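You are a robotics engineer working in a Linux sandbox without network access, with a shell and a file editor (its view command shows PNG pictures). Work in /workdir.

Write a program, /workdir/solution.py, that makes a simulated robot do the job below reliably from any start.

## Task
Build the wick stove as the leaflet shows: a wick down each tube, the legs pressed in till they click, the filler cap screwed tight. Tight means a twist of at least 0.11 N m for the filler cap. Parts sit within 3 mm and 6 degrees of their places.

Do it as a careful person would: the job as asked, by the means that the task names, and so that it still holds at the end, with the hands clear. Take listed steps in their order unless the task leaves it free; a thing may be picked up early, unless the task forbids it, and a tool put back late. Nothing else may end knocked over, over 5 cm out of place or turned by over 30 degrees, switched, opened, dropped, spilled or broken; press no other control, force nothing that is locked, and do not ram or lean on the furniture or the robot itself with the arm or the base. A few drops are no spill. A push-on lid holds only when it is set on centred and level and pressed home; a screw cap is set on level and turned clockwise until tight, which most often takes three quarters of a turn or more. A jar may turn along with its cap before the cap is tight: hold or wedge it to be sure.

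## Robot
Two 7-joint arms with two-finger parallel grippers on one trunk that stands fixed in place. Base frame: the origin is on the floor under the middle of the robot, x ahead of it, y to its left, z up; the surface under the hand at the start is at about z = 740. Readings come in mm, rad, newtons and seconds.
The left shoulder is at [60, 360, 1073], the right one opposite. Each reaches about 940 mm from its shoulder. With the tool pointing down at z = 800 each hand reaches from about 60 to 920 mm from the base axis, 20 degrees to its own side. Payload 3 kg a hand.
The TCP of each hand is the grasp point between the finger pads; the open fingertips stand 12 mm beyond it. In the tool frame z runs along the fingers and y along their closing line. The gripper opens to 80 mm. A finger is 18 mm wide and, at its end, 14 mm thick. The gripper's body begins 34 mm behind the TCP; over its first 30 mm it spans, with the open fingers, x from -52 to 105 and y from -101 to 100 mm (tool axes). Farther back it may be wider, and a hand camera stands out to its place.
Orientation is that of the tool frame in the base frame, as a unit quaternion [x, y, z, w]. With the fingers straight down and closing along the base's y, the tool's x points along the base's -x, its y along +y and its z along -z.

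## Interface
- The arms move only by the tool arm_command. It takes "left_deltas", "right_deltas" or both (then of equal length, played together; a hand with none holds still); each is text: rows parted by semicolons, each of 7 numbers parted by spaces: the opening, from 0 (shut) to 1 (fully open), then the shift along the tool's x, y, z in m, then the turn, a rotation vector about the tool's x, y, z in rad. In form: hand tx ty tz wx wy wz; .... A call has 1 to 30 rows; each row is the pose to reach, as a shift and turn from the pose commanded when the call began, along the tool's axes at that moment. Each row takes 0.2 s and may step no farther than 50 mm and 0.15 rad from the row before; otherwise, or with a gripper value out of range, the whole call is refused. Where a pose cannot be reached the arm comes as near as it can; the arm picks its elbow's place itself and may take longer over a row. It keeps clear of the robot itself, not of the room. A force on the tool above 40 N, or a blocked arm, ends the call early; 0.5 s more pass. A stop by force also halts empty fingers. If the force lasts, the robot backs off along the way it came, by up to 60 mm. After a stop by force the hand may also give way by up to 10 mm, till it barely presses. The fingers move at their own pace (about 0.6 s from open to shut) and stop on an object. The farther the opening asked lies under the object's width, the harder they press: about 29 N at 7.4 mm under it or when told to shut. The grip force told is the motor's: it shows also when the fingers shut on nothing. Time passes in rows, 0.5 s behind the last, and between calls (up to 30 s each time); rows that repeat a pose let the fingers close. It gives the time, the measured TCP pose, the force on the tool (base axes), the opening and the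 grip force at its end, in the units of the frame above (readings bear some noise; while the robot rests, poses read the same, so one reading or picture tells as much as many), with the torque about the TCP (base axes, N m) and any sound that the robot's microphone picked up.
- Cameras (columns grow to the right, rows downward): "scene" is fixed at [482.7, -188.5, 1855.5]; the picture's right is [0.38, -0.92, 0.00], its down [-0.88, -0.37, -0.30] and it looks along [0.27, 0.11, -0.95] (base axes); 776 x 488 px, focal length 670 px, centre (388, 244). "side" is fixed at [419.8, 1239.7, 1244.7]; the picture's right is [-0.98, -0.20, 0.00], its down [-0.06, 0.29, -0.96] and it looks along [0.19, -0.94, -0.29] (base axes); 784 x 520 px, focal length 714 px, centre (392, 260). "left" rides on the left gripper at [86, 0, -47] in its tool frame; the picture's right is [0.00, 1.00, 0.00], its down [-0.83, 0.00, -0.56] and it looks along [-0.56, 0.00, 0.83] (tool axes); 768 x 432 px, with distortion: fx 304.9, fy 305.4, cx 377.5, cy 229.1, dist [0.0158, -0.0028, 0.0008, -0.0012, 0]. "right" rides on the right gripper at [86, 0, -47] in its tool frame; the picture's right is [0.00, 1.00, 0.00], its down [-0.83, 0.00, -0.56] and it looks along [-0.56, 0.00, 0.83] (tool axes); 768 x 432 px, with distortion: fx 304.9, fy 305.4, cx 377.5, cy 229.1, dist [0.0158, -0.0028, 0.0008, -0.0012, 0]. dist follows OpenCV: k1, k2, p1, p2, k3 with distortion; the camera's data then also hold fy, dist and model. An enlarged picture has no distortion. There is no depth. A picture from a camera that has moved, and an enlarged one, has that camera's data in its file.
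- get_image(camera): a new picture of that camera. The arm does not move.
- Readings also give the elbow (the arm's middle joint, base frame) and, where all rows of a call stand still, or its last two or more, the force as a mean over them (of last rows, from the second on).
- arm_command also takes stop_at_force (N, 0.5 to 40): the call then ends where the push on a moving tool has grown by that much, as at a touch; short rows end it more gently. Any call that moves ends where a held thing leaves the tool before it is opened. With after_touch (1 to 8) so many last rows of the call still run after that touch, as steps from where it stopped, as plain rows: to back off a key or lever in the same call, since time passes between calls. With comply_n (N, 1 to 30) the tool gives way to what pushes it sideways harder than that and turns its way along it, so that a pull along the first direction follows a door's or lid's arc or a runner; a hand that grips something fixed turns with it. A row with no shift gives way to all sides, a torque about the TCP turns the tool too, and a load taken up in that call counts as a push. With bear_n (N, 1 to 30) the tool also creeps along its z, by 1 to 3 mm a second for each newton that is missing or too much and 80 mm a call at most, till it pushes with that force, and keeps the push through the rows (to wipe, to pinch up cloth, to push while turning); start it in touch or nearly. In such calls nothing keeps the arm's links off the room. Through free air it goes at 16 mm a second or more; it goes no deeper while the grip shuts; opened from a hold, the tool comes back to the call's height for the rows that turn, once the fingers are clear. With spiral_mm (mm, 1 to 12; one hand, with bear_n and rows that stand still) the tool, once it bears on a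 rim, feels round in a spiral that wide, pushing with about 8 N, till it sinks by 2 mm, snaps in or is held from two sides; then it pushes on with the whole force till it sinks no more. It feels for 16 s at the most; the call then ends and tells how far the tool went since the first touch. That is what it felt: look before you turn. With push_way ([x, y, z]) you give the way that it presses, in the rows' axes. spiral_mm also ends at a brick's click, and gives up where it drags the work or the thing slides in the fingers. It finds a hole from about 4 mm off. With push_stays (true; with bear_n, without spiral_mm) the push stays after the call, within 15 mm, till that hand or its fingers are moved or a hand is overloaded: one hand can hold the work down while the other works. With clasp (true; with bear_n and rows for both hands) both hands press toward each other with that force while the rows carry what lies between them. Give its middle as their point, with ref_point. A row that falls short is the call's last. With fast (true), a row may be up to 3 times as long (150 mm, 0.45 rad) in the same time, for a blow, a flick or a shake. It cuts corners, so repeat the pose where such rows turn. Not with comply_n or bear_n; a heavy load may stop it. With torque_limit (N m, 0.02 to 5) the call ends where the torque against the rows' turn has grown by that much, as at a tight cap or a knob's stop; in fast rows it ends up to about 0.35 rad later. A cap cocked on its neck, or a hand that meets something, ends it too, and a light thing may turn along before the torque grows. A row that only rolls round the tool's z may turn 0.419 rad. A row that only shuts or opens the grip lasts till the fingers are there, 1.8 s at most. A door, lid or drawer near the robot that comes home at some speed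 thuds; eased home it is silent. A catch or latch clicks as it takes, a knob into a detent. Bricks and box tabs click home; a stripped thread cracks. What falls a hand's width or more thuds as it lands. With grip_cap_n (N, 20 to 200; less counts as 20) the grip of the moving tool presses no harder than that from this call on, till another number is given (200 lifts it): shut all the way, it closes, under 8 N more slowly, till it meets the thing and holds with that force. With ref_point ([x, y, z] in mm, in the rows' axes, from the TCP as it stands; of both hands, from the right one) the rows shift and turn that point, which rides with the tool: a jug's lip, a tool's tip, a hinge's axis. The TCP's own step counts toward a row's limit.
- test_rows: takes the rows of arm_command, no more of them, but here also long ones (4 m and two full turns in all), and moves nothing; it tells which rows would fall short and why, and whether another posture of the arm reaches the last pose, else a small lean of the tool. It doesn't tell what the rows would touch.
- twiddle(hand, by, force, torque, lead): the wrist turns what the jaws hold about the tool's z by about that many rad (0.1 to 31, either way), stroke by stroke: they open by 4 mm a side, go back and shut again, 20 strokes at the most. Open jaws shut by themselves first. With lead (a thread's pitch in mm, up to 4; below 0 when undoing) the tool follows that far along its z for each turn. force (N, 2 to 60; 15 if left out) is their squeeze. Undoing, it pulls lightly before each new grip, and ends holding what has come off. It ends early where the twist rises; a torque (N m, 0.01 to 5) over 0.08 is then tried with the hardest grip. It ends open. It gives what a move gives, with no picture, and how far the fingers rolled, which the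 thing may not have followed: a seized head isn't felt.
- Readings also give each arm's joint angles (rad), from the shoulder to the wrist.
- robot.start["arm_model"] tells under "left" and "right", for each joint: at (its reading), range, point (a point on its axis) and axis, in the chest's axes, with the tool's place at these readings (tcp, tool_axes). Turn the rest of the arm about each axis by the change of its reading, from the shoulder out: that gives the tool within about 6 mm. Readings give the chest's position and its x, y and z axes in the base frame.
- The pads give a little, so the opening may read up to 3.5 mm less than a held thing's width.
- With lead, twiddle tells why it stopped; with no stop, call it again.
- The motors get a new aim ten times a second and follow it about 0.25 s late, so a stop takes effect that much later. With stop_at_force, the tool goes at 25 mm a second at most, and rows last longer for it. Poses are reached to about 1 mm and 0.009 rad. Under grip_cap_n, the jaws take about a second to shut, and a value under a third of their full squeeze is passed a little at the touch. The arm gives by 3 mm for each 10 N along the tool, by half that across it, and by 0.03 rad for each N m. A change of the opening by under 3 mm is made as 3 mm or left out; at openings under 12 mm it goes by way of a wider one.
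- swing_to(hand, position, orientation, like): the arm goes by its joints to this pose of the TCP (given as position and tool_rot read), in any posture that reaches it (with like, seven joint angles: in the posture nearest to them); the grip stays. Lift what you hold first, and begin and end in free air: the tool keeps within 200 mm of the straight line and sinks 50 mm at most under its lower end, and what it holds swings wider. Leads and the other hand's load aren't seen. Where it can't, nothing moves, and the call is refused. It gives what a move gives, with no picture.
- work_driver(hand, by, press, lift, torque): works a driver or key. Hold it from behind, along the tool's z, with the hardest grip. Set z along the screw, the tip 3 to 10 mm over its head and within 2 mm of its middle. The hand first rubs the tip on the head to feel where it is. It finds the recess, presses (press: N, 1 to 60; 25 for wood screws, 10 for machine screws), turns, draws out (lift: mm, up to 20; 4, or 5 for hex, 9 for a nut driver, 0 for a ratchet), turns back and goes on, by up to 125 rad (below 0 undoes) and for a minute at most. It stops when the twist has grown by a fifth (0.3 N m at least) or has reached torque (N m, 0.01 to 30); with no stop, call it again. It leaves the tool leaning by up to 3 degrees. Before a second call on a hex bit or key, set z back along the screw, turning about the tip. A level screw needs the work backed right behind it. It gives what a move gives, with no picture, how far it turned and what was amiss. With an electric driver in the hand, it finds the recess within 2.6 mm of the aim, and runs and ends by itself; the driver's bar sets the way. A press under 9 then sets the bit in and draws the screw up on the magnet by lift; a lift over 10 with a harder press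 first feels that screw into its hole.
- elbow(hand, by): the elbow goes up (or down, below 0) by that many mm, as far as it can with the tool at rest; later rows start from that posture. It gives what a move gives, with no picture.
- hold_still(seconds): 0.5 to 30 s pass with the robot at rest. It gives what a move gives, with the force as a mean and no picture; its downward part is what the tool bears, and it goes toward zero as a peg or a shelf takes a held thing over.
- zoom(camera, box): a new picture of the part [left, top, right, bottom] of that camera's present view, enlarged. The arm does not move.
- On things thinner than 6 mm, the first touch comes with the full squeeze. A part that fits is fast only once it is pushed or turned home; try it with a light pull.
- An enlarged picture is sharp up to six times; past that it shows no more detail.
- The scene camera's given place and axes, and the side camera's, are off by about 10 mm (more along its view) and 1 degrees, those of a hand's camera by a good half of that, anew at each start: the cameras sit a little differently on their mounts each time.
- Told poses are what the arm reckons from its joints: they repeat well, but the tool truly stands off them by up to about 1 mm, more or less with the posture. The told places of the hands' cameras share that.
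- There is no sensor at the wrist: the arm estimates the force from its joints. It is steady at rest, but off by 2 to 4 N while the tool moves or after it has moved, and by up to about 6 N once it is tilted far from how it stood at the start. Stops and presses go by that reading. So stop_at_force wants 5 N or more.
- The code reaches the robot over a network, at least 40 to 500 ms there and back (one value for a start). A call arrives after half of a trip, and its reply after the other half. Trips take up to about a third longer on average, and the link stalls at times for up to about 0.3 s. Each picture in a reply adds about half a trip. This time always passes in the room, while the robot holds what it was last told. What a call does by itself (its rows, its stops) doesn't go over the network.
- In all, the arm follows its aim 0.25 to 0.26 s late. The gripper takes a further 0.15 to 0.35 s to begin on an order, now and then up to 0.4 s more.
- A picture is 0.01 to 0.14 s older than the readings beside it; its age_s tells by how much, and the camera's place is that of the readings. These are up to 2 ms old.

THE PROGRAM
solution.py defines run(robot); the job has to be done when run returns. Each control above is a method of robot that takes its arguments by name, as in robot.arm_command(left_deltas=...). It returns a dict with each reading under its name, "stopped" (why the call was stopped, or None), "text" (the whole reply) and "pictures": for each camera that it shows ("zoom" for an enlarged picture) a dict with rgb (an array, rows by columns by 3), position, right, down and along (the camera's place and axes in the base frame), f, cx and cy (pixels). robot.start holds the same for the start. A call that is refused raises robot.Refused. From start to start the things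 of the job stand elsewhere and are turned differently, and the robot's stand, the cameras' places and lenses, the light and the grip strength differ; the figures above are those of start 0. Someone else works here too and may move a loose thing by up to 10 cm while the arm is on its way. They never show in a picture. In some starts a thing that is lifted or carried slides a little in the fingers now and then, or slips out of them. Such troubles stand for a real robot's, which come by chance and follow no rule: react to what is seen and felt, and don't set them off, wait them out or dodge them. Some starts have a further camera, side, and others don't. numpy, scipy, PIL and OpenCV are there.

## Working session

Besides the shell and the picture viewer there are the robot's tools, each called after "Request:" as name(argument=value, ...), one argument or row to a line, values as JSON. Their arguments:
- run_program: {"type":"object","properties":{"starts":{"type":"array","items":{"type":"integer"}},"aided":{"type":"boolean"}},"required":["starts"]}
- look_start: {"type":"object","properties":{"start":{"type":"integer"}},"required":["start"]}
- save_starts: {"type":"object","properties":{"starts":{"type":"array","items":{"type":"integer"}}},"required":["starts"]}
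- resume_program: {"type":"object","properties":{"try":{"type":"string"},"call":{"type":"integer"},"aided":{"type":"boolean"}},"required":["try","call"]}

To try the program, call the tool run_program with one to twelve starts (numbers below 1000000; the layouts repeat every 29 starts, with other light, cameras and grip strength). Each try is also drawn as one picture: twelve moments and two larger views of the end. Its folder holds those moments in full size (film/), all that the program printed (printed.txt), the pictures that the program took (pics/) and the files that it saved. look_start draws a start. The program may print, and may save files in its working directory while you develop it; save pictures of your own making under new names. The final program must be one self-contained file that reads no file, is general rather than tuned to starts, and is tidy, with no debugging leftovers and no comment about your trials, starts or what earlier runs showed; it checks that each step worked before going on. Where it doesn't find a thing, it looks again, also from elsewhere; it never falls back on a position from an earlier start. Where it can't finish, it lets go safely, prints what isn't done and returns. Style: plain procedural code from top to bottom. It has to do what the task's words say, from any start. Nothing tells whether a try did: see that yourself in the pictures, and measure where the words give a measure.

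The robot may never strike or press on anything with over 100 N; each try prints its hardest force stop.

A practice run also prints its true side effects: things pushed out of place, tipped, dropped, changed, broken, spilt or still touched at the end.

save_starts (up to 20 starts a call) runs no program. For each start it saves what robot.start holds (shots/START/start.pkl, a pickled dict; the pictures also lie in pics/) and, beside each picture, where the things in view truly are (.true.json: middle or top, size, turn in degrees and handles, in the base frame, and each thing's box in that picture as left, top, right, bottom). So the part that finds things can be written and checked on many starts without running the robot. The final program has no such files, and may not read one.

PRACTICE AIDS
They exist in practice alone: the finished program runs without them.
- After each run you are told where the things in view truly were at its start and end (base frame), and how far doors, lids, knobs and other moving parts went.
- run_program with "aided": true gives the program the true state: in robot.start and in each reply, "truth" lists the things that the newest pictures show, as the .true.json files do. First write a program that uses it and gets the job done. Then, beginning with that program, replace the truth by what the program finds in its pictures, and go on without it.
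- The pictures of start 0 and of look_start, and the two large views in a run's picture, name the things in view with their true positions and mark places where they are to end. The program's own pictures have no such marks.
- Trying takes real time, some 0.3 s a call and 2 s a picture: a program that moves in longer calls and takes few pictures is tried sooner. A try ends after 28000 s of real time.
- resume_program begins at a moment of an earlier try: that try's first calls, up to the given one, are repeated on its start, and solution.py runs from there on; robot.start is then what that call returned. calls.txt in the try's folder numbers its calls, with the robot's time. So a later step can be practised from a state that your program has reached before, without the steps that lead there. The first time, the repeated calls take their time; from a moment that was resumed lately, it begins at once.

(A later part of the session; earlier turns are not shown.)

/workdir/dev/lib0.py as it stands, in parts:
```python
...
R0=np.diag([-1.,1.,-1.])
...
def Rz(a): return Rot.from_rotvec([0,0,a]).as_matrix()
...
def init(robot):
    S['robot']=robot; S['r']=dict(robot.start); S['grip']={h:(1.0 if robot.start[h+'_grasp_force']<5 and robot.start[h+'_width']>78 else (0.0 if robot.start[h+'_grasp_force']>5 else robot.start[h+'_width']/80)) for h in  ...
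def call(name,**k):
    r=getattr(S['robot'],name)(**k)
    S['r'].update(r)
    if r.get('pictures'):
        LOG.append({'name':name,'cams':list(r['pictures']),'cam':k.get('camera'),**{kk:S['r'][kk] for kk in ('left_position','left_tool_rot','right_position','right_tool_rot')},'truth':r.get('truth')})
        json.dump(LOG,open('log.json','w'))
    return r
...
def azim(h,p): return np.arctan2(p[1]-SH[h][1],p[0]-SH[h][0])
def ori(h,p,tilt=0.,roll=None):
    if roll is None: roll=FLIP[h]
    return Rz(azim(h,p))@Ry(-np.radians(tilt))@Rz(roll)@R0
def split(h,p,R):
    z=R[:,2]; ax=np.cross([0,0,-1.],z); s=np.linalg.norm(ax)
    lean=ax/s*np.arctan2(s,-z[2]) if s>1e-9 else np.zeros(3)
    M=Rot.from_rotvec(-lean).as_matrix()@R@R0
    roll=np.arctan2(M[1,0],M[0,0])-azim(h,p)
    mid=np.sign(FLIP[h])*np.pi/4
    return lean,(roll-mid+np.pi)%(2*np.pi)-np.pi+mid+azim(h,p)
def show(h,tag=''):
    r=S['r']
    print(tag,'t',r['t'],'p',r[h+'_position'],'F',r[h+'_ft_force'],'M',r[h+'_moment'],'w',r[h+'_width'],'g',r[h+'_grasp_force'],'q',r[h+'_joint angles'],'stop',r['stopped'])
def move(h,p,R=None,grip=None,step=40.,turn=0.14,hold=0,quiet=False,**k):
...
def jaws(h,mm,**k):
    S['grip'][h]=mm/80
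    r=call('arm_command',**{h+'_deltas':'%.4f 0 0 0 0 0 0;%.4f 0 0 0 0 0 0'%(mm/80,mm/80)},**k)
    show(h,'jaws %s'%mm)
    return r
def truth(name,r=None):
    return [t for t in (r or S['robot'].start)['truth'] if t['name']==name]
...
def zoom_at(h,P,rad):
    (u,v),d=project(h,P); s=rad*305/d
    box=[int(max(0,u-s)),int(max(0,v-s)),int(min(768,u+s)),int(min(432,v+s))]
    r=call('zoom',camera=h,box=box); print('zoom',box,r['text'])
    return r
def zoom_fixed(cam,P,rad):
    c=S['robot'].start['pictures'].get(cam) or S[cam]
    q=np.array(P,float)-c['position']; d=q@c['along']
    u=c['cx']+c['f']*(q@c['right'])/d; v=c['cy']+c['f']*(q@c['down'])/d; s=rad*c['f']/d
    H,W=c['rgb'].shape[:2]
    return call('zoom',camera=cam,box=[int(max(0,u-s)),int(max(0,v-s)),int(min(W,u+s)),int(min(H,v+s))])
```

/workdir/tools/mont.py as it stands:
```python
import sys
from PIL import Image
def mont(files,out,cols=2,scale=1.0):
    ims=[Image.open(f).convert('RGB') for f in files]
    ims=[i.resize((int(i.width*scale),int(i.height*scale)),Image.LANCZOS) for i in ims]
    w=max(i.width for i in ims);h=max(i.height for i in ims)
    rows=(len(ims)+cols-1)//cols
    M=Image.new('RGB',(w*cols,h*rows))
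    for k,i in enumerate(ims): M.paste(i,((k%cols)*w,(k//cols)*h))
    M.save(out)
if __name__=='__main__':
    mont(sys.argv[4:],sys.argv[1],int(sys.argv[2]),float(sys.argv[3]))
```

```bash
cd /workdir; d=$(ls -d runs/* | tail -1); ls $d $d/pics | tr '\n' ' '; cut -c1-260 $d/printed.txt
```

```text
runs/003_start0: calls.txt film film.png log.json pics printed.txt solution.py  runs/003_start0/pics: 000_left.json 000_left.png 000_right.json 000_right.png 000_scene.json 000_scene.png 000_side.json 000_side.png 001_zoom.json 001_zoom.png 005_zoom.json 005_zoom.png 006_left.json 006_left.png 008_zoom.json 008_zoom.png 009_zoom.json 009_zoom.png 013_zoom.json 013_zoom.png 015_zoom.json 015_zoom.png 019_zoom.json 019_zoom.png 021_zoom.json 021_zoom.png 023_zoom.json 023_zoom.png 026_zoom.json 026_zoom.png 028_zoom.json 028_zoom.png 029_zoom.json 029_zoom.png 031_zoom.json 031_zoom.png 034_zoom.json 034_zoom.png 036_zoom.json 036_zoom.png 042_zoom.json 042_zoom.png 044_zoom.json 044_zoom.png 047_zoom.json 047_zoom.png move left err [-0.4 -0.3  0.1] 0.0042 t 6.6 p [599.6, 199.7, 1050.1] F [-1.0, -1.2, -0.2] M [0.07, -0.24, -0.35] w 79.9 g 0.0 q [0.515, -0.099, -0.23, 2.442, -0.072, 0.278, -3.091] stop None
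t: 6.6
left_position: [599.6, 199.7, 1050.1]
left_tool_rot: [0.956, -0.14, 0.255, 0.036]
left_ft_force: [-1.0, -1.2, -0.2]
left_moment: [0.07, -0.24, -0.35]
left_width: 79.9
left_grasp_force: 0.0
left_joint angles: [0.515, -0.099, -0.23, 2.442, -0.072, 0.278, -3.091]
left_elbow: [112.1, 352.9, 1395.0]
right_position: [534.1, -243.7, 1030.0]
right_tool_rot: [0.0, 1.0, 0.0, 0.0]
right_ft_force: [-0.3, -0.4, 0.1]
right_moment: [0.05, 0.06, 0.05]
right_width: 79.9
right_grasp_force: 0.1
right_joint angles: [0.138, -0.129, 0.101, 2.33, 0.016, 0.939, 0.229]
right_elbow: [98.9, -346.0, 1396.9]
left joints allow a turn about the tool's z of: [0.524, -5.236]
chest position: [0.1, 0.1, 1073.0]
chest axes: [[1.0, 0.0, 0.0], [0.0, 1.0, 0.0], [0.0, 0.0, 1.0]] ['stopped', 'text', 't', 'left_position', 'left_tool_rot', 'left_ft_force', 'left_moment', 'left_width', 'left_grasp_force', 'left_joint angles', 'left_elbow', 'right_position', 'right_tool_rot', 
move left err [0.9 0.5 0.2] 0.0055 t 8.8 p [744.3, 1.4, 968.1] F [2.4, -3.2, -1.5] M [0.23, 0.01, -0.32] w 79.9 g 0.1 q [0.511, 0.607, -0.014, 1.812, 0.129, -0.066, -3.25] stop None
zoom [206, 58, 550, 402] 1.27 times; it has an f, cx and cy of its own
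taken ['stopped', 'text', 'taken', 'truth', 'pictures']
move left err [ 0.5 -0.1  0.5] 0.0047 t 10.6 p [746.1, -0.3, 913.6] F [0.9, -3.1, -1.2] M [0.15, 0.04, -0.08] w 79.9 g 0.0 q [0.466, 0.745, 0.038, 1.796, 0.086, -0.274, -3.241] stop None
zoom [259, 112, 495, 348] 1.85 times; it has an f, cx and cy of its own
move left err [ 0.1 -0.5  0.4] 0.0037 t 13.7 p [600.1, 199.5, 1000.4] F [1.3, -1.1, -0.4] M [0.03, 0.07, -0.31] w 79.9 g 0.1 q [0.356, 0.003, -0.066, 2.48, 0.005, 0.136, -3.142] stop None
move left err [-0.2  0.4 -0. ] 0.0051 t 15.0 p [561.7, 217.0, 894.8] F [-1.4, -2.6, 0.2] M [0.28, -0.17, -0.02] w 79.9 g 0.1 q [0.265, 0.19, 0.038, 2.621, 0.112, -0.192, -3.232] stop None
zoom [252, 102, 504, 353] 1.74 times; it has an f, cx and cy of its own
move left err [-0.2  0.4 -0.3] 0.0017 t 16.4 p [592.2, 208.3, 902.5] F [-0.9, -1.4, 0.2] M [0.17, -0.06, -0.14] w 79.9 g 0.1 q [0.349, 0.216, -0.068, 2.334, 0.033, 0.419, -3.166] stop None
zoom [252, 102, 504, 354] 1.73 times; it has an f, cx and cy of its own
move left err [-0.1 -0.4 -0.2] 0.0045 t 23.1 p [599.9, 199.6, 1049.8] F [0.2, -1.4, -1.2] M [0.2, -0.15, -0.16] w 79.9 g 0.1 q [0.517, 0.066, -0.232, 2.047, 0.016, 1.026, -0.014] stop None
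move left err [-1.4  0.5  0.3] 0.0045 t 25.7 p [766.3, -11.4, 979.5] F [-0.6, -1.5, -1.7] M [0.22, -0.24, 0.03] w 79.9 g 0.1 q [0.525, 1.145, -0.147, 0.496, 0.138, 1.51, -0.028] stop None
zoom [207, 59, 550, 402] 1.28 times; it has an f, cx and cy of its own
move left err [-43.7 -20.9   0.3] 1.1390 t 26.7 p [767.2, -9.9, 979.5] F [1.2, -0.2, 0.4] M [0.02, 0.03, -0.14] w 79.9 g 0.0 q [0.518, 1.169, -0.138, 0.449, 0.131, 1.529, -0.087] stop None
zoom [208, 58, 551, 401] 1.28 times; it has an f, cx and cy of its own
move left err [-3.4 39.8 -0.8] 0.9416 t 27.9 p [765.0, -13.6, 978.4] F [1.2, 0.4, 0.0] M [-0.02, -0.01, -0.19] w 79.9 g 0.1 q [0.51, 1.133, -0.079, 0.517, 0.075, 1.497, 0.045] stop None
zoom [206, 59, 550, 403] 1.27 times; it has an f, cx and cy of its own
move left err [-0.1  0.9  0.8] 0.0024 t 30.1 p [694.8, 27.3, 963.7] F [2.3, -1.2, -0.8] M [0.13, 0.12, -0.29] w 79.9 g 0.1 q [0.517, 0.463, -0.035, 1.871, 0.033, 0.372, -0.024] stop None
zoom [259, 111, 493, 345] 1.87 times; it has an f, cx and cy of its own
move left err [ 0.9 -0.6 -0.3] 0.0048 t 33.1 p [500.9, 399.4, 1049.7] F [-1.2, -0.8, -1.4] M [0.12, -0.35, -0.17] w 79.9 g 0.1 q [0.161, -0.3, -0.241, 2.445, -0.08, 0.988, 0.061] stop None
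move right err [-0.2  0.3  0.4] 0.0045 t 35.0 p [580.8, -120.7, 968.8] F [-1.5, 0.7, 1.9] M [0.02, -0.08, 0.07] w 79.9 g 0.1 q [0.241, 0.199, 0.197, 2.096, -0.058, 0.848, 0.042] stop None
zoom [255, 106, 499, 350] 1.79 times; it has an f, cx and cy of its own
move right err [ 0.5 -0.2 -1.1] 0.0091 t 37.5 p [768.4, -352.8, 921.9] F [-1.1, 0.7, 2.3] M [-0.07, 0.03, 0.11] w 79.9 g 0.1 q [0.003, 0.651, 0.007, 1.51, 0.0, 0.988, -0.007] stop None
zoom [235, 89, 517, 371] 1.55 times; it has an f, cx and cy of its own
move right err [ 0.   0.4 -0.1] 0.0103 t 39.1 p [719.7, -352.7, 871.5] F [-1.2, -0.8, 2.6] M [0.24, 0.08, 0.02] w 79.9 g 0.1 q [0.012, 0.506, -0.002, 2.103, -0.005, 0.089, 0.009] stop None
zoom [275, 125, 479, 329] 2.14 times; it has an f, cx and cy of its own
move right err [0.6 0.6 0.6] 0.0048 t 41.3 p [600.6, -299.4, 1050.6] F [-0.9, 0.0, 2.2] M [0.3, 0.06, -0.14] w 79.9 g 0.0 q [0.08, 0.012, 0.031, 2.108, -0.002, 1.026, 0.003] stop None
move right err [ 0.5  0.3 -0.7] 0.0073 t 47.2 p [600.5, -299.7, 1049.3] F [-1.1, 1.1, 1.0] M [0.0, 0.01, -0.06] w 79.9 g 0.0 q [0.264, -0.152, -0.159, 2.506, -0.068, 0.262, -3.1] stop None
move right err [ 0.6 -0.4  0.7] 0.0067 t 48.8 p [572.6, -125.6, 966.4] F [-0.8, -1.0, 0.8] M [0.06, 0.08, 0.23] w 79.9 g 0.1 q [0.449, 0.082, -0.023, 2.492, -0.019, 0.042, -3.119] stop None
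zoom [254, 108, 497, 351] 1.80 times; it has an f, cx and cy of its own
move right err [ 0.3  0.2 -0.6] 0.0078 t 51.3 p [765.3, -352.5, 931.7] F [-1.6, 0.2, 1.6] M [0.03, 0.17, 0.02] w 79.9 g 0.1 q [0.009, 0.504, 0.005, 2.053, 0.01, -0.108, -3.156] stop None
zoom [241, 91, 513, 364] 1.60 times; it has an f, cx and cy of its own
move right err [-0.5  0.4 -0.2] 0.0032 t 53.6 p [599.5, -299.6, 1049.8] F [-1.8, 0.0, 0.8] M [0.16, -0.03, -0.03] w 79.9 g 0.1 q [0.195, -0.154, -0.087, 2.51, -0.047, 0.26, -3.103] stop None
```

```bash
cd /workdir/runs/003_start0/pics; M=/workdir/tools/mont.py; python3 $M /workdir/tmp/a.png 2 1 001_zoom.png 009_zoom.png 028_zoom.png 029_zoom.png;  python3 $M /workdir/tmp/b.png 2 1 005_zoom.png 008_zoom.png 013_zoom.png 015_zoom.png 019_zoom.png 026_zoom.png;  python3 $M /workdir/tmp/c.png 2 1 031_zoom.png 034_zoom.png 036_zoom.png 042_zoom.png 044_zoom.png 006_left.png; cat 008_zoom.json; head -8 ../calls.txt | cut -c1-200
```

```text
{"position": [762.8, -9.1, 1009.4], "right": [-0.4681, -0.8837, -0.0017], "down": [-0.8501, 0.4508, -0.2722], "along": [0.2413, -0.1259, -0.9623], "f": 564.4, "cx": 384.5, "cy": 216.1, "age_s": 0.038}1 0.2 s zoom
2 6.6 s arm_command
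3 8.8 s arm_command
4 8.9 s zoom
5 9.1 s get_image
6 10.6 s arm_command
7 10.7 s zoom
8 10.9 s zoom
```

View /workdir/tmp/a.png

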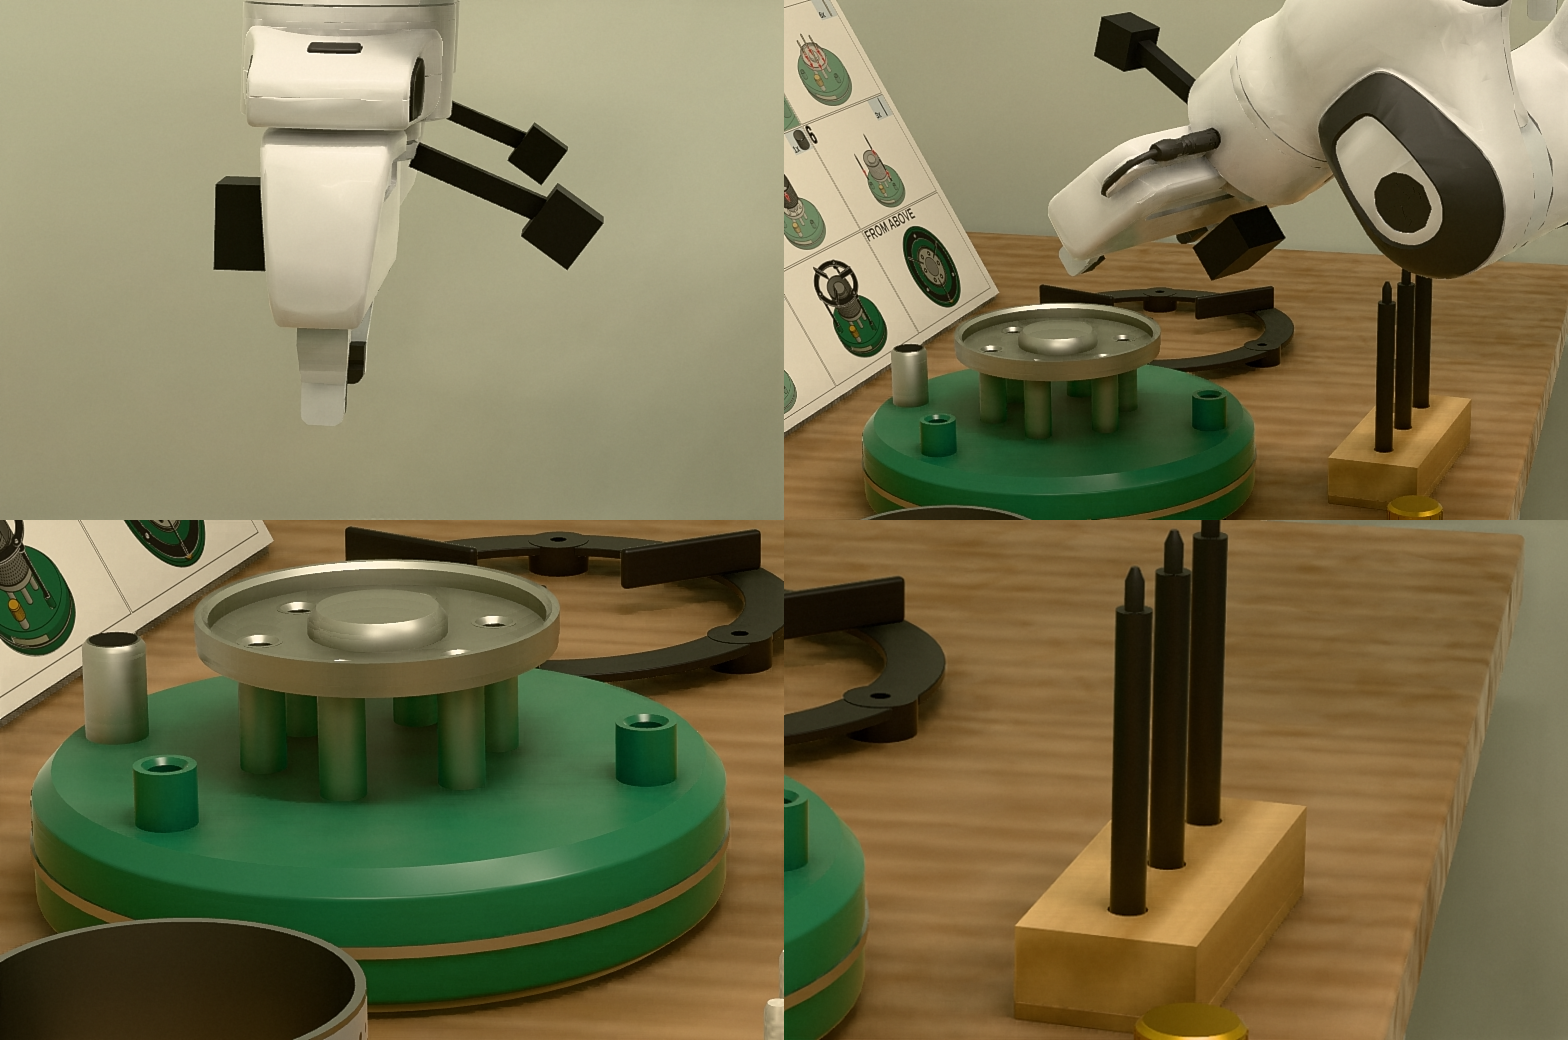

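View /workdir/tmp/b.png

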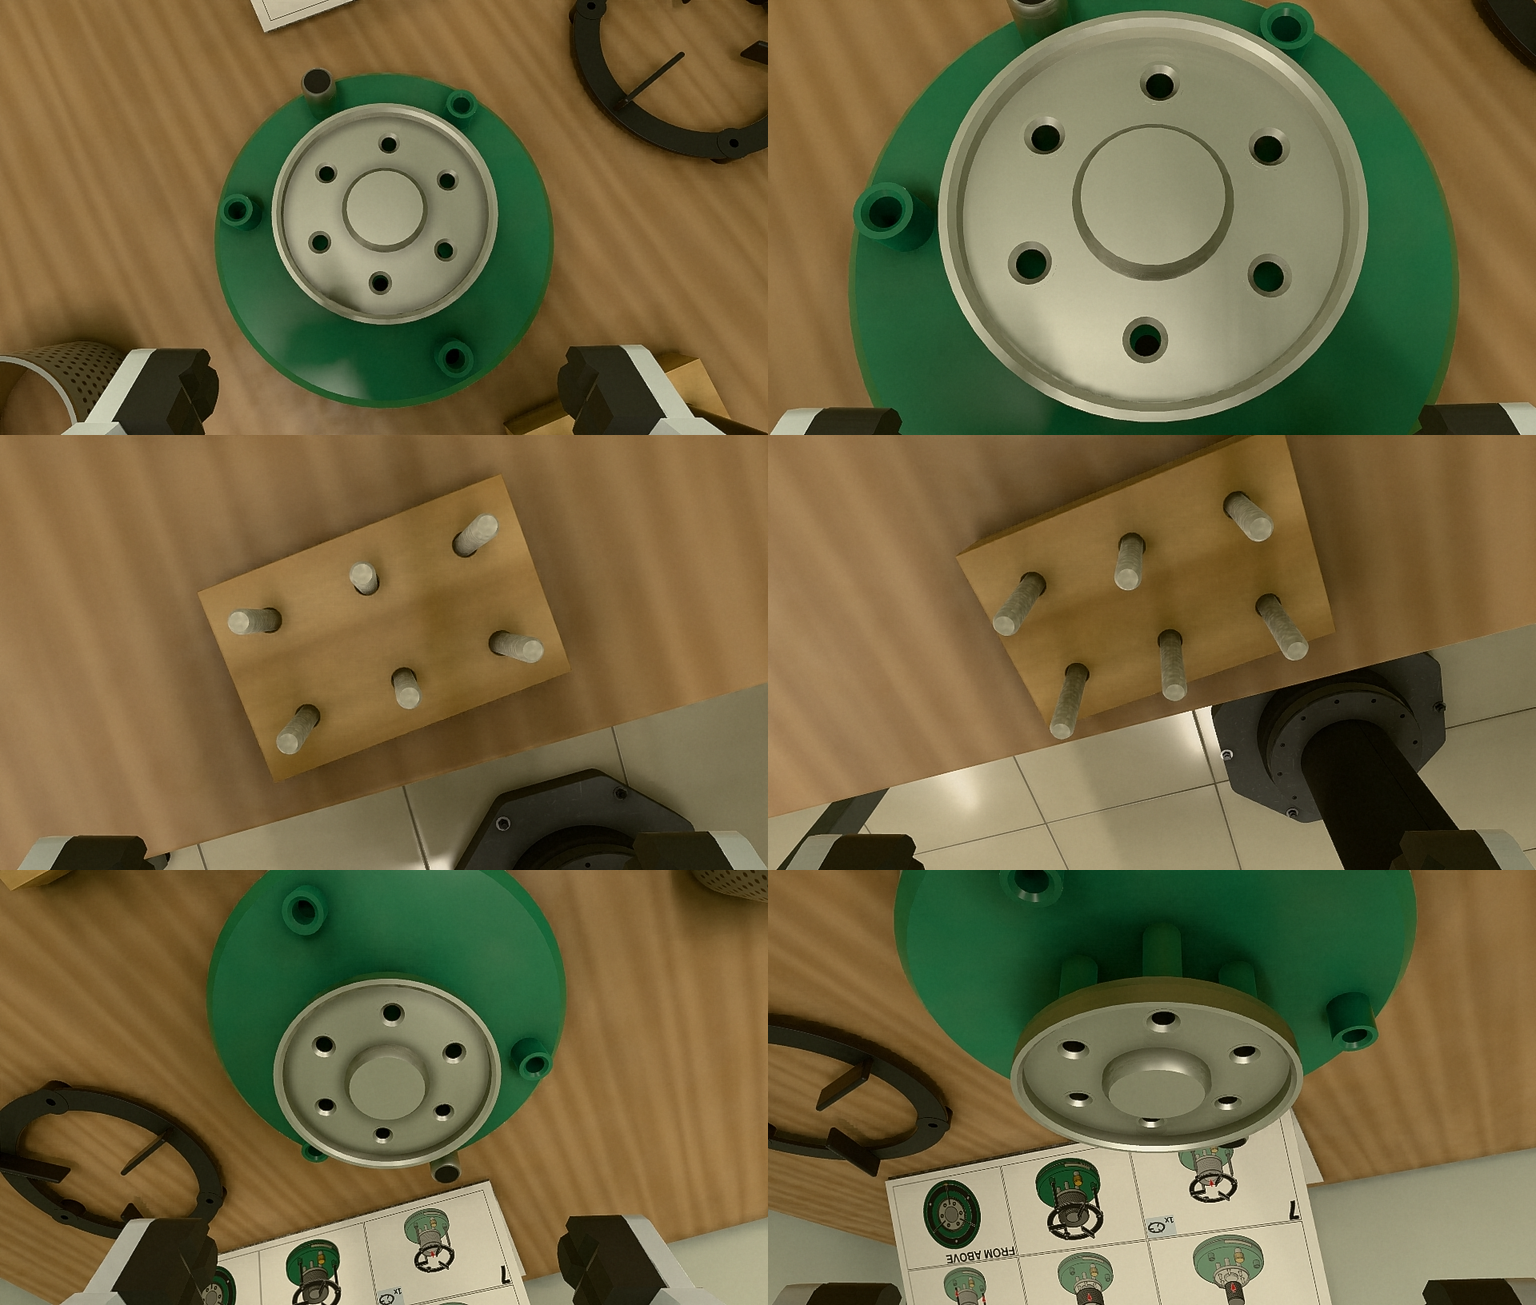

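View /workdir/tmp/c.png

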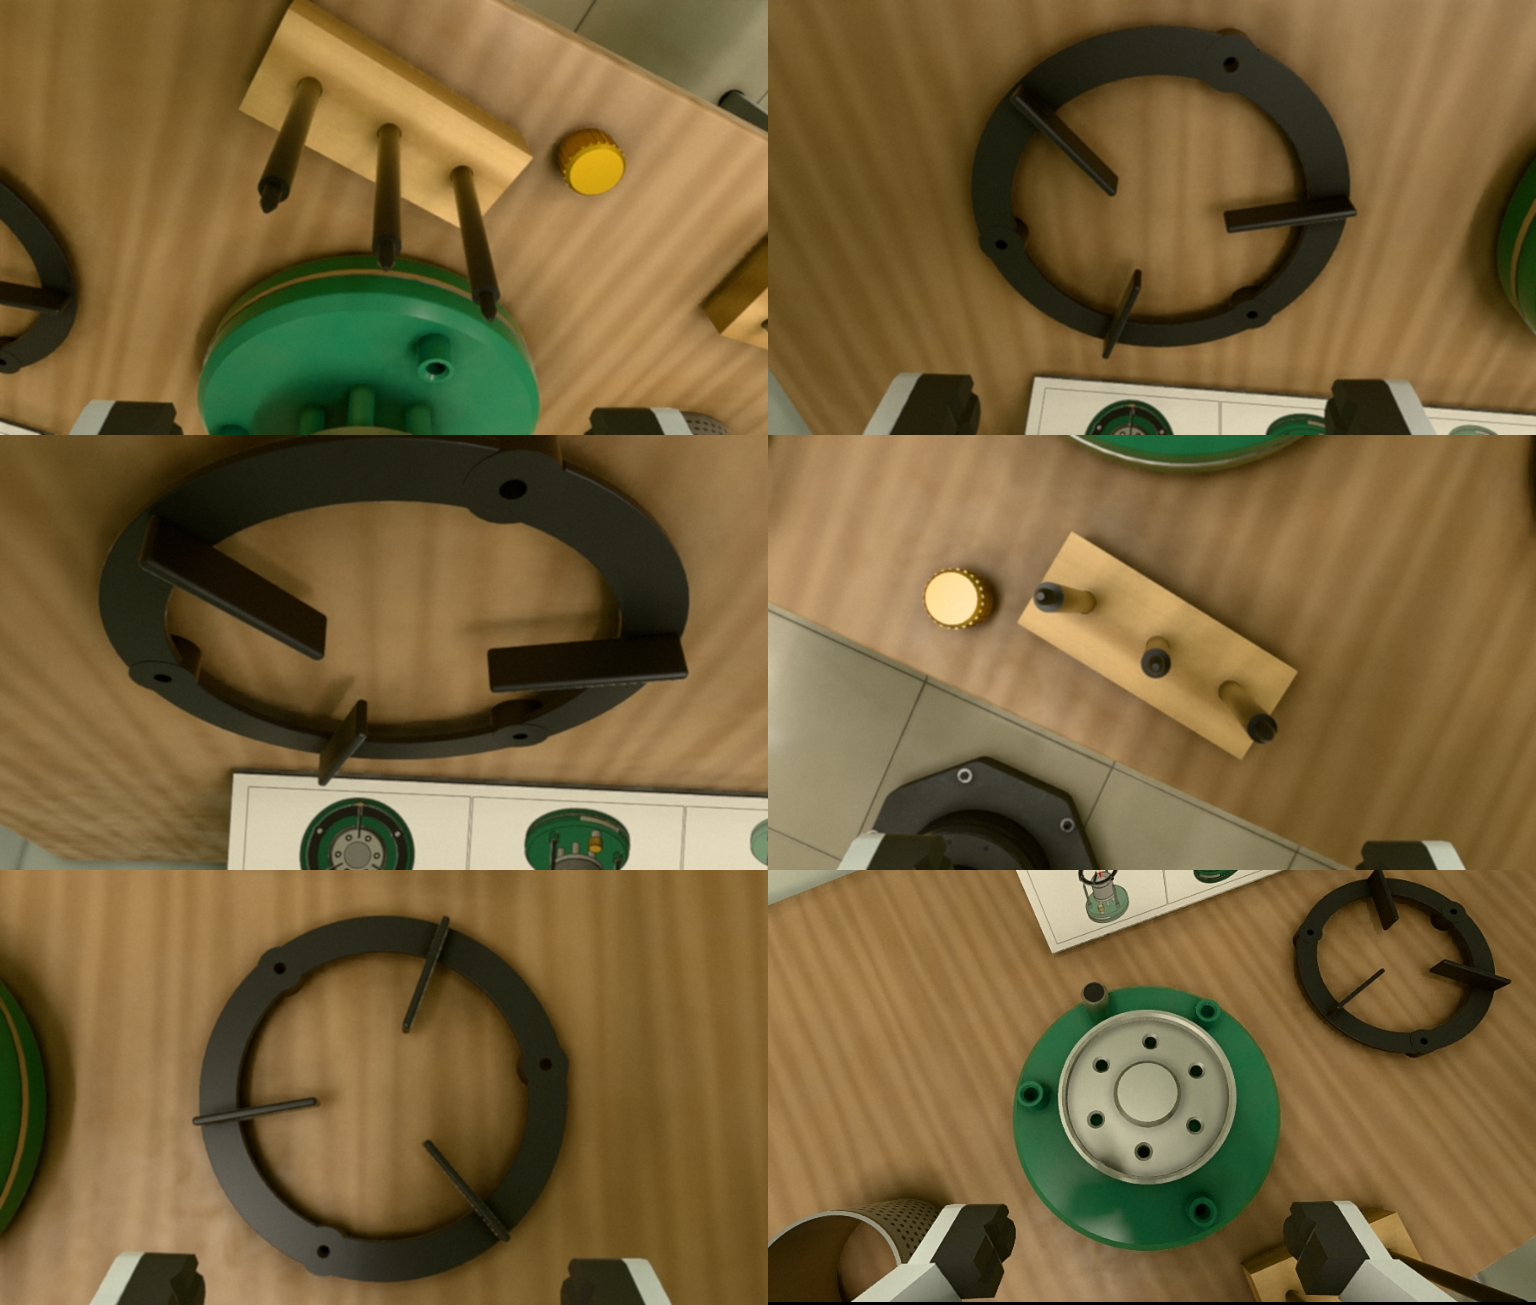

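```bash
cd /workdir; cat > tools/vis.py <<'E'
import json,glob,os,numpy as np,cv2
from scipy.spatial.transform import Rotation as Rot
from scipy.ndimage import map_coordinates,gaussian_filter
from scipy.optimize import least_squares
def load_run(d):
    log=json.load(open(d+'/log.json'))
    fs=[f for f in sorted(glob.glob(d+'/pics/*.png')) if not os.path.basename(f).startswith('000')]
    fs=fs[len(fs)-len(log):]
    out={}
    for f,l in zip(fs,log):
        c=json.load(open(f[:-4]+'.json')); c['rgb']=cv2.imread(f)[:,:,::-1].copy()
        c['A']=np.array([c['right'],c['down'],c['along']]); c['position']=np.array(c['position'])
        h=l['cam']; c['cam']=h; c['log']=l
        if h in('left','right'):
            c['p']=np.array(l[h+'_position']); c['R']=Rot.from_quat(l[h+'_tool_rot']).as_matrix()
        else: c['R']=np.eye(3)
        out[int(os.path.basename(f).split('_')[0])]=c
    return out
def camera(c,m):
    R=c['R']; return c['position']+R@m[:3], c['A']@Rot.from_rotvec(R@m[3:]/1000).as_matrix().T
def proj(c,m,P):
    o,A=camera(c,m); q=(np.asarray(P)-o)@A.T
    return q[...,:2]/q[...,2:]*c['f']+[c['cx'],c['cy']]
def back(c,m,uv,z):
    o,A=camera(c,m); uv=np.asarray(uv,float)
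    d=np.concatenate([(uv-[c['cx'],c['cy']])/c['f'],np.ones(uv.shape[:-1]+(1,))],-1)@A
    return o+d*((z-o[2])/d[...,2:])
def circle(c,r,n=24,a0=0):
    a=np.arange(n)*2*np.pi/n+a0; N=np.stack([np.cos(a),np.sin(a),0*a],1)
    return np.array(c)+r*N,N
def draw(c,m,P,img=None,col=(255,0,0),s=1):
    if img is None: img=cv2.resize(c['rgb'],None,fx=s,fy=s,interpolation=cv2.INTER_CUBIC)
    for u,v in (proj(c,m,P)+.5)*s-.5:
        if 0<=u<img.shape[1]-1 and 0<=v<img.shape[0]-1: img[int(round(v)),int(round(u))]=col
    return img
E
cat > tmp/fit1.py <<'E'
import sys; sys.path.insert(0,'tools')
from vis import *
V=load_run('runs/003_start0')
ids=[5,8,19,26]
# hand-read hole centres for a first guess
off={5:(0,0),8:(768,0),19:(0,870),26:(768,870)}
H={5:[(389,144),(447,181),(444,250),(380,283),(320,243),(327,174)],8:[(1160,85),(1269,149),(1269,275),(1146,340),(1030,263),(1045,137)],19:[(393,1014),(454,1052),(443,1111),(383,1135),(326,1106),(323,1046)],26:[(1163,1021),(1243,1054),(1228,1103),(1151,1121),(1079,1099),(1074,1049)]}
names='mx my mz ma mb mc x y yaw rh zf rc ri zi Ro Ri rb zb rs zs rso rsi zsi rn zn rnd rsc'.split()
x0=dict(zip(names,[0,0,0,0,0,0,806,-32,np.radians(-1),39,836,6.7,4.5,834,62,59,21,844,92,808,11,5.7,806,100,822,8.5,8]))
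def holes(p): 
    a=p['yaw']+np.pi/6+np.arange(6)*np.pi/3
    return np.stack([p['x']+p['rh']*np.cos(a),p['y']+p['rh']*np.sin(a),0*a+p['zf']],1)
M=lambda p:np.array([p[k] for k in names[:6]])
obs={}
for i in ids:
    u=np.array(H[i])-off[i]; pr=proj(V[i],np.zeros(6),holes(x0)); pr+=u.mean(0)-pr.mean(0)
    obs[i]=u[[np.argmin(np.linalg.norm(u-q,axis=1)) for q in pr]]
def solve(p,free,res,**k):
    f=lambda v:res({**p,**dict(zip(free,v))})
    s=least_squares(f,[p[k] for k in free],x_scale='jac',**k)
    return {**p,**dict(zip(free,s.x))},s
p,s=solve(x0,names[:11],lambda p:np.concatenate([(proj(V[i],M(p),holes(p))-obs[i]).ravel() for i in ids]+[M(p)/[5,5,5,10,10,10]*.5]))
print({k:round(float(v),2) for k,v in p.items()},np.std(s.fun))
def model(p):
    out=[]
    for h in holes(p):
        out.append(('rc',circle(h,p['rc']),0)); out.append(('ri',circle([*h[:2],p['zi']],p['ri']),1))
    c=np.array([p['x'],p['y'],0])
    out.append(('Ro',circle(c+[0,0,p['zr']],p['Ro'],120),0)); out.append(('Ri',circle(c+[0,0,p['zr']],p['Ri'],120),0))
    out.append(('rb',circle(c+[0,0,p['zb']],p['rb'],48),0))
    for k in (1,3,5):
        a=p['yaw']+k*np.pi/3; s=c+p['rs']*np.array([np.cos(a),np.sin(a),0])
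        out.append(('rso',circle(s+[0,0,p['zs']],p['rso']),0)); out.append(('rsc',circle(s+[0,0,p['zs']],p['rsc']),0)); out.append(('rsi',circle(s+[0,0,p['zsi']],p['rsi']),1))
    a=p['yaw']; out.append(('rnd',circle(c+p['rn']*np.array([np.cos(a),np.sin(a),0])+[0,0,p['zn']],p['rnd']),1))
    return out
p['zr']=p['zf']+8;p['zi']=p['zf']-2;p['zb']=p['zf']+8
# sockets, neck by triangulation
for nm,pts in dict(s1={5:(237,209),8:(884,210),19:(535,1064),26:(1355,1034)},s2={5:(455,359),19:(302,912)},s3={5:(462,104),8:(1288,27)},neck={5:(316,81),19:(446,1174)}).items():
    s=least_squares(lambda X:np.concatenate([proj(V[i],M(p),X)-(np.array(u)-off[i]) for i,u in pts.items()]),[800,0,800.])
    d=s.x[:2]-[p['x'],p['y']]; print(nm,s.x,np.hypot(*d),np.degrees(np.arctan2(d[1],d[0])-p['yaw']))
    if nm=='s1': p['zs']=s.x[2];p['zsi']=s.x[2]-2;p['rs']=np.hypot(*d)
    if nm=='neck': p['zn']=s.x[2];p['rn']=np.hypot(*d)
for it,w in enumerate([4,3,2.5,2,2,1.5]):
    m=model(p); P=np.concatenate([e[1][0] for e in m]); N=np.concatenate([e[1][1] for e in m]); pol=np.concatenate([[e[2]]*len(e[1][0]) for e in m])
    T=np.cross([0,0,1.],N); E={}
    for i in ids:
        c=V[i]; g=np.log(gaussian_filter(c['rgb'].astype(float).mean(2),0.7)+20)
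        u=proj(c,M(p),P); t=proj(c,M(p),P+T*.01)-u; n=np.stack([t[:,1],-t[:,0]],1); n/=np.linalg.norm(n,axis=1)[:,None]
        n*=np.sign((n*(proj(c,M(p),P+N*.01)-u)).sum(1))[:,None]
        g=gaussian_filter(c['rgb'].astype(float).mean(2),0.7)
        d=np.arange(-w,w+.01,.1); Q=u[:,None]+n[:,None]*d[None,:,None]
        pr=map_coordinates(g,[Q[...,1],Q[...,0]],order=3,mode='nearest'); G=np.gradient(pr,axis=1)*10
        G=np.where(pol[:,None]==0,abs(G),G*pol[:,None]); j=G.argmax(1)
        ok=(j>0)&(j<len(d)-1)&(G.max(1)>4)
        E[i]=(ok,u+n*d[j][:,None],n)
    def res(p):
        P=np.concatenate([e[1][0] for e in model(p)])
        return np.concatenate([((proj(V[i],M(p),P)-E[i][1])*E[i][2]).sum(1)[E[i][0]] for i in ids]+[M(p)/[5,5,5,10,10,10]*.5])
    p,s=solve(p,names+['zr'],res,loss='cauchy',f_scale=.5)
print({k:round(float(v),2) for k,v in p.items()},np.median(abs(s.fun)),np.degrees(p['yaw']))
P=np.concatenate([e[1][0] for e in model(p)])
ims=[draw(V[i],M(p),P,s=2)[:,330:1230] for i in (8,19)]
cv2.imwrite('tmp/a.png',np.hstack(ims)[:,:,::-1])
E
python3 tmp/fit1.py
```

```text
{'mx': -9.57, 'my': -2.55, 'mz': 3.67, 'ma': -6.49, 'mb': 7.75, 'mc': -8.25, 'x': 805.76, 'y': -30.82, 'yaw': -0.01, 'rh': 40.45, 'zf': 836.31, 'rc': 6.7, 'ri': 4.5, 'zi': 834.0, 'Ro': 62.0, 'Ri': 59.0, 'rb': 21.0, 'zb': 844.0, 'rs': 92.0, 'zs': 808.0, 'rso': 11.0, 'rsi': 5.7, 'zsi': 806.0, 'rn': 100.0, 'zn': 822.0, 'rnd': 8.5, 'rsc': 8.0} 0.5315694453388802
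s1 [856.41695618  50.49910128 806.49737438] 95.81079586611646 58.8853712886923
s2 [711.3428767  -30.06019258 809.39954496] 94.41716097297729 180.34357341212743
s3 [ 852.837693   -115.60112748  808.99520109] 96.97390465956016 -60.148391166413326
neck [905.06850399 -32.70024055 823.2093843 ] 99.32928923005132 -0.2765097143951757
{'mx': -8.1, 'my': -1.78, 'mz': 3.6, 'ma': -8.08, 'mb': 1.39, 'mc': -0.04, 'x': 806.12, 'y': -31.09, 'yaw': -0.02, 'rh': 40.87, 'zf': 836.8, 'rc': 6.51, 'ri': 4.48, 'zi': 834.69, 'Ro': 62.3, 'Ri': 59.74, 'rb': 20.9, 'zb': 845.51, 'rs': 94.79, 'zs': 809.83, 'rso': 10.6, 'rsi': 5.77, 'zsi': 809.51, 'rn': 96.69, 'zn': 826.78, 'rnd': 8.5, 'rsc': 5.74, 'zr': 844.52} 0.2032595138951315 -1.2650010843258035
```

View /workdir/tmp/a.png

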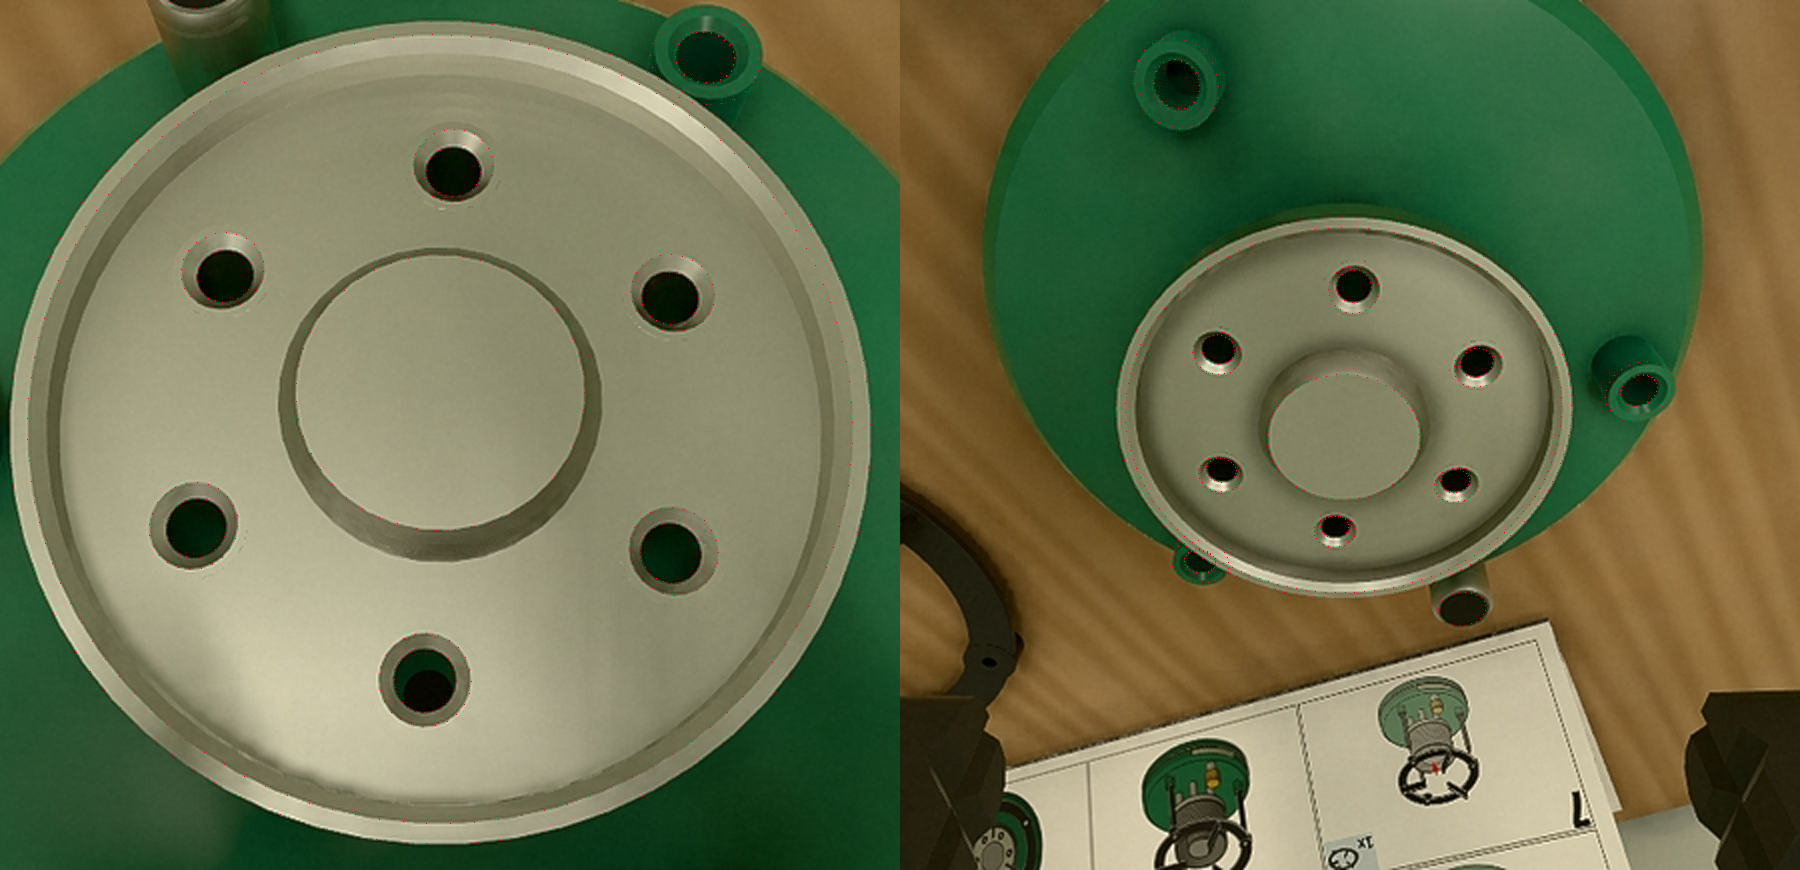

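```bash
cd /workdir; cat > tmp/free.py <<'E'
import json,glob,numpy as np
from scipy import ndimage as ni
def things(s):
    D={}
    for f in glob.glob(f'shots/{s}/pics/*.true.json'):
        for t in json.load(open(f))['things']: D[(t['name'],tuple(t['centre']))]=t
    return list(D.values())
if __name__=='__main__':
  X,Y=np.meshgrid(np.arange(500,1000,2.),np.arange(-600,600,2.),indexing='ij')
  for s in range(15):
    T=things(s); tk=[t for t in T if t['name']=='stove tank'][0]['centre']
    def free(skip):
        D=X-520
        for t in T:
            if t['name'] in skip+['stove tank','cotton wick','stove leg']: continue
            dx,dy=X-t['centre'][0],Y-t['centre'][1]
            if 'block' in t['name']:
                a=np.radians(t['yaw']); u=abs(dx*np.cos(a)+dy*np.sin(a))-t['size'][0]/2; v=abs(-dx*np.sin(a)+dy*np.cos(a))-t['size'][1]/2
                d=np.hypot(np.maximum(u,0),np.maximum(v,0))
            else: d=np.hypot(dx,dy)-t['size'][0]/2
            D=np.minimum(D,d)
        L,_=ni.label(D>119+15); return L==L[int((tk[0]-500)/2),int((tk[1]+600)/2)]
    F=free([]); dL=np.hypot(X-60,Y-360); dR=np.hypot(X-60,Y+360)
    def best(C,F):
        i=np.unravel_index(np.argmin(np.where(F,C,1e9)),C.shape); return '(%d,%d) L%d R%d'%(X[i],Y[i],dL[i],dR[i])
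    o=[]
    for n,h in (('large burner sleeve',360),('small burner sleeve',360),('pan ring',-360)):
        c=[t for t in T if t['name']==n][0]['centre']; o.append('%s %d'%(n[:5],np.hypot(c[0]-60,c[1]-h)))
    print(s,tk[:2],'L%d R%d'%(np.hypot(tk[0]-60,tk[1]-360),np.hypot(tk[0]-60,tk[1]+360)),'| both',best(np.maximum(dL,dR+10),F),'| L',best(dL,F),'| R later',best(dR,free(['filler cap','small burner sleeve','large burner sleeve'])),o)
E
python3 tmp/free.py
cat > dev/e2.py <<'E'
def tr(name):
    r=call('get_image',camera='side')
    for t in truth(name,r): print('   TRUTH',t['name'],t['centre'],t['yaw'],t['tilt'],t['foot_top_z'])
    return truth(name,r)
def run(robot):
    init(robot)
    T=np.array(truth('stove tank')[0]['centre']); T[2]=835+12+1.5+2.5
    h='right'
    R=ori(h,T,20)
    move(h,[650,-200,1000],R,grip=64/80)
    move(h,T+[0,0,30],R); move(h,T,R,step=10,stop_at_force=8); move(h,T,R)
    jaws(h,0); zoom_fixed('side',T,80)
    T2=T+[-45,0,0]
    move(h,T2,R,step=5); tr('stove tank')
    T2=T+[-70,30,0]
    move(h,T2,R,step=5); t=tr('stove tank')[0]
    jaws(h,64); move(h,T2+[0,0,30],R)
    T=np.array(t['centre']); T[2]=835+12+1.5
    R=ori(h,T,0)
    move(h,T+[0,0,30],R); move(h,T,R,step=10,stop_at_force=8); move(h,T,R)
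    jaws(h,0); zoom_fixed('side',T,80)
    for k in (1,2,3):
        move(h,T,ori(h,T,0,np.pi-k*.9),turn=.1); tr('stove tank')
    move(h,T+[0,0,10],step=3); tr('stove tank'); move(h,T,step=3)
    jaws(h,64); move(h,T-[0,0,6],step=2,stop_at_force=8)
    move(h,T+[0,0,150])
    G=np.array(truth('pan ring')[0]['centre']); G[2]=766
    a=np.radians(-169+30); u=np.array([np.cos(a),np.sin(a),0]); P=G+u*56
    R=Rz(a)@R0
    move(h,P+[0,0,230],R,grip=.4); move(h,P+[0,0,40],R); zoom_at(h,P,60)
    move(h,P,R,step=10,stop_at_force=8); jaws(h,0)
    move(h,P+[0,0,10],R,step=5); tr('pan ring')
    move(h,P+[0,0,170],R,step=20); tr('pan ring'); zoom_fixed('side',G+[0,0,170],110)
    call('hold_still',seconds=10); show(h); tr('pan ring'); call('get_image',camera=h)
    move(h,P+[0,0,30],R); move(h,P,R,step=5,stop_at_force=10); jaws(h,30); move(h,P+[0,0,200],R); tr('pan ring')
    h='left'
    G=np.array(truth('large burner sleeve')[0]['centre']); G[2]=800
    a=azim(h,G)+np.pi/2; P=G+55.5*np.array([np.cos(a),np.sin(a),0]); R=ori(h,G,25)
    move(h,[600,300,1000],R,grip=.4); move(h,P+[0,0,60],R); move(h,P,R,step=10,stop_at_force=8); jaws(h,0)
    move(h,P+[0,0,100],R,step=20); tr('large burner sleeve'); zoom_fixed('side',G+[0,0,100],90); call('get_image',camera=h)
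    call('hold_still',seconds=10); show(h); tr('large burner sleeve')
    move(h,P+[0,0,10],R); move(h,P,R,step=5,stop_at_force=10); jaws(h,30); move(h,P+[0,0,200],R)
E
cat dev/lib0.py dev/e2.py > solution.py
```

```text
0 [806.0, -32.0] L842 R814 | both (738,50) L745 R792 | L (738,50) L745 R792 | R later (768,-118) L854 R748 ['large 740', 'small 769', 'pan r 768']
1 [793.0, -55.0] L842 R793 | both (656,-108) L757 R647 | L (656,540) L622 R1079 | R later (656,-114) L761 R644 ['large 760', 'small 599', 'pan r 737']
2 [821.0, -12.0] L847 R836 | both (676,-22) L724 R702 | L (676,-22) L724 R702 | R later (676,-24) L725 R701 ['large 780', 'small 646', 'pan r 751']
3 [797.0, 23.0] L810 R830 | both (726,10) L752 R761 | L (754,88) L745 R826 | R later (656,46) L673 R721 ['large 826', 'small 654', 'pan r 735']
4 [795.0, -43.0] L838 R800 | both (656,-92) L748 R653 | L (726,28) L744 R770 | R later (656,-114) L761 R644 ['large 860', 'small 712', 'pan r 762']
5 [823.0, 47.0] L824 R864 | both (778,-8) L806 R799 | L (760,136) L734 R857 | R later (686,96) L679 R774 ['large 854', 'small 575', 'pan r 736']
6 [779.0, 65.0] L777 R835 | both (656,24) L684 R708 | L (656,92) L653 R748 | R later (656,24) L684 R708 ['large 713', 'small 840', 'pan r 762']
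7 [824.0, 74.0] L815 R878 | both (780,0) L804 R804 | L (770,160) L737 R880 | R later (672,140) L650 R790 ['large 851', 'small 706', 'pan r 764']
8 [796.0, 69.0] L791 R851 | both (656,-10) L701 R691 | L (656,108) L647 R757 | R later (656,-28) L711 R682 ['large 882', 'small 649', 'pan r 775']
9 [805.0, 71.0] L799 R860 | both (656,22) L685 R707 | L (656,98) L651 R751 | R later (656,-10) L701 R691 ['large 865', 'small 568', 'pan r 791']
10 [771.0, 2.0] L796 R797 | both (656,-10) L701 R691 | L (656,50) L671 R723 | R later (656,-40) L717 R676 ['large 865', 'small 596', 'pan r 818']
11 [829.0, -11.0] L853 R844 | both (718,-10) L754 R745 | L (698,78) L697 R773 | R later (656,-56) L726 R669 ['large 744', 'small 816', 'pan r 740']
12 [701.0, 100.0] L691 R788 | both (656,36) L678 R715 | L (656,152) L631 R785 | R later (656,36) L678 R715 ['large 836', 'small 681', 'pan r 756']
13 [802.0, -90.0] L867 R789 | both (750,-10) L782 R773 | L (750,-10) L782 R773 | R later (656,-72) L736 R661 ['large 870', 'small 708', 'pan r 756']
14 [837.0, -42.0] L874 R839 | both (710,-12) L748 R737 | L (710,-12) L748 R737 | R later (688,-12) L729 R717 ['large 809', 'small 644', 'pan r 781']
```

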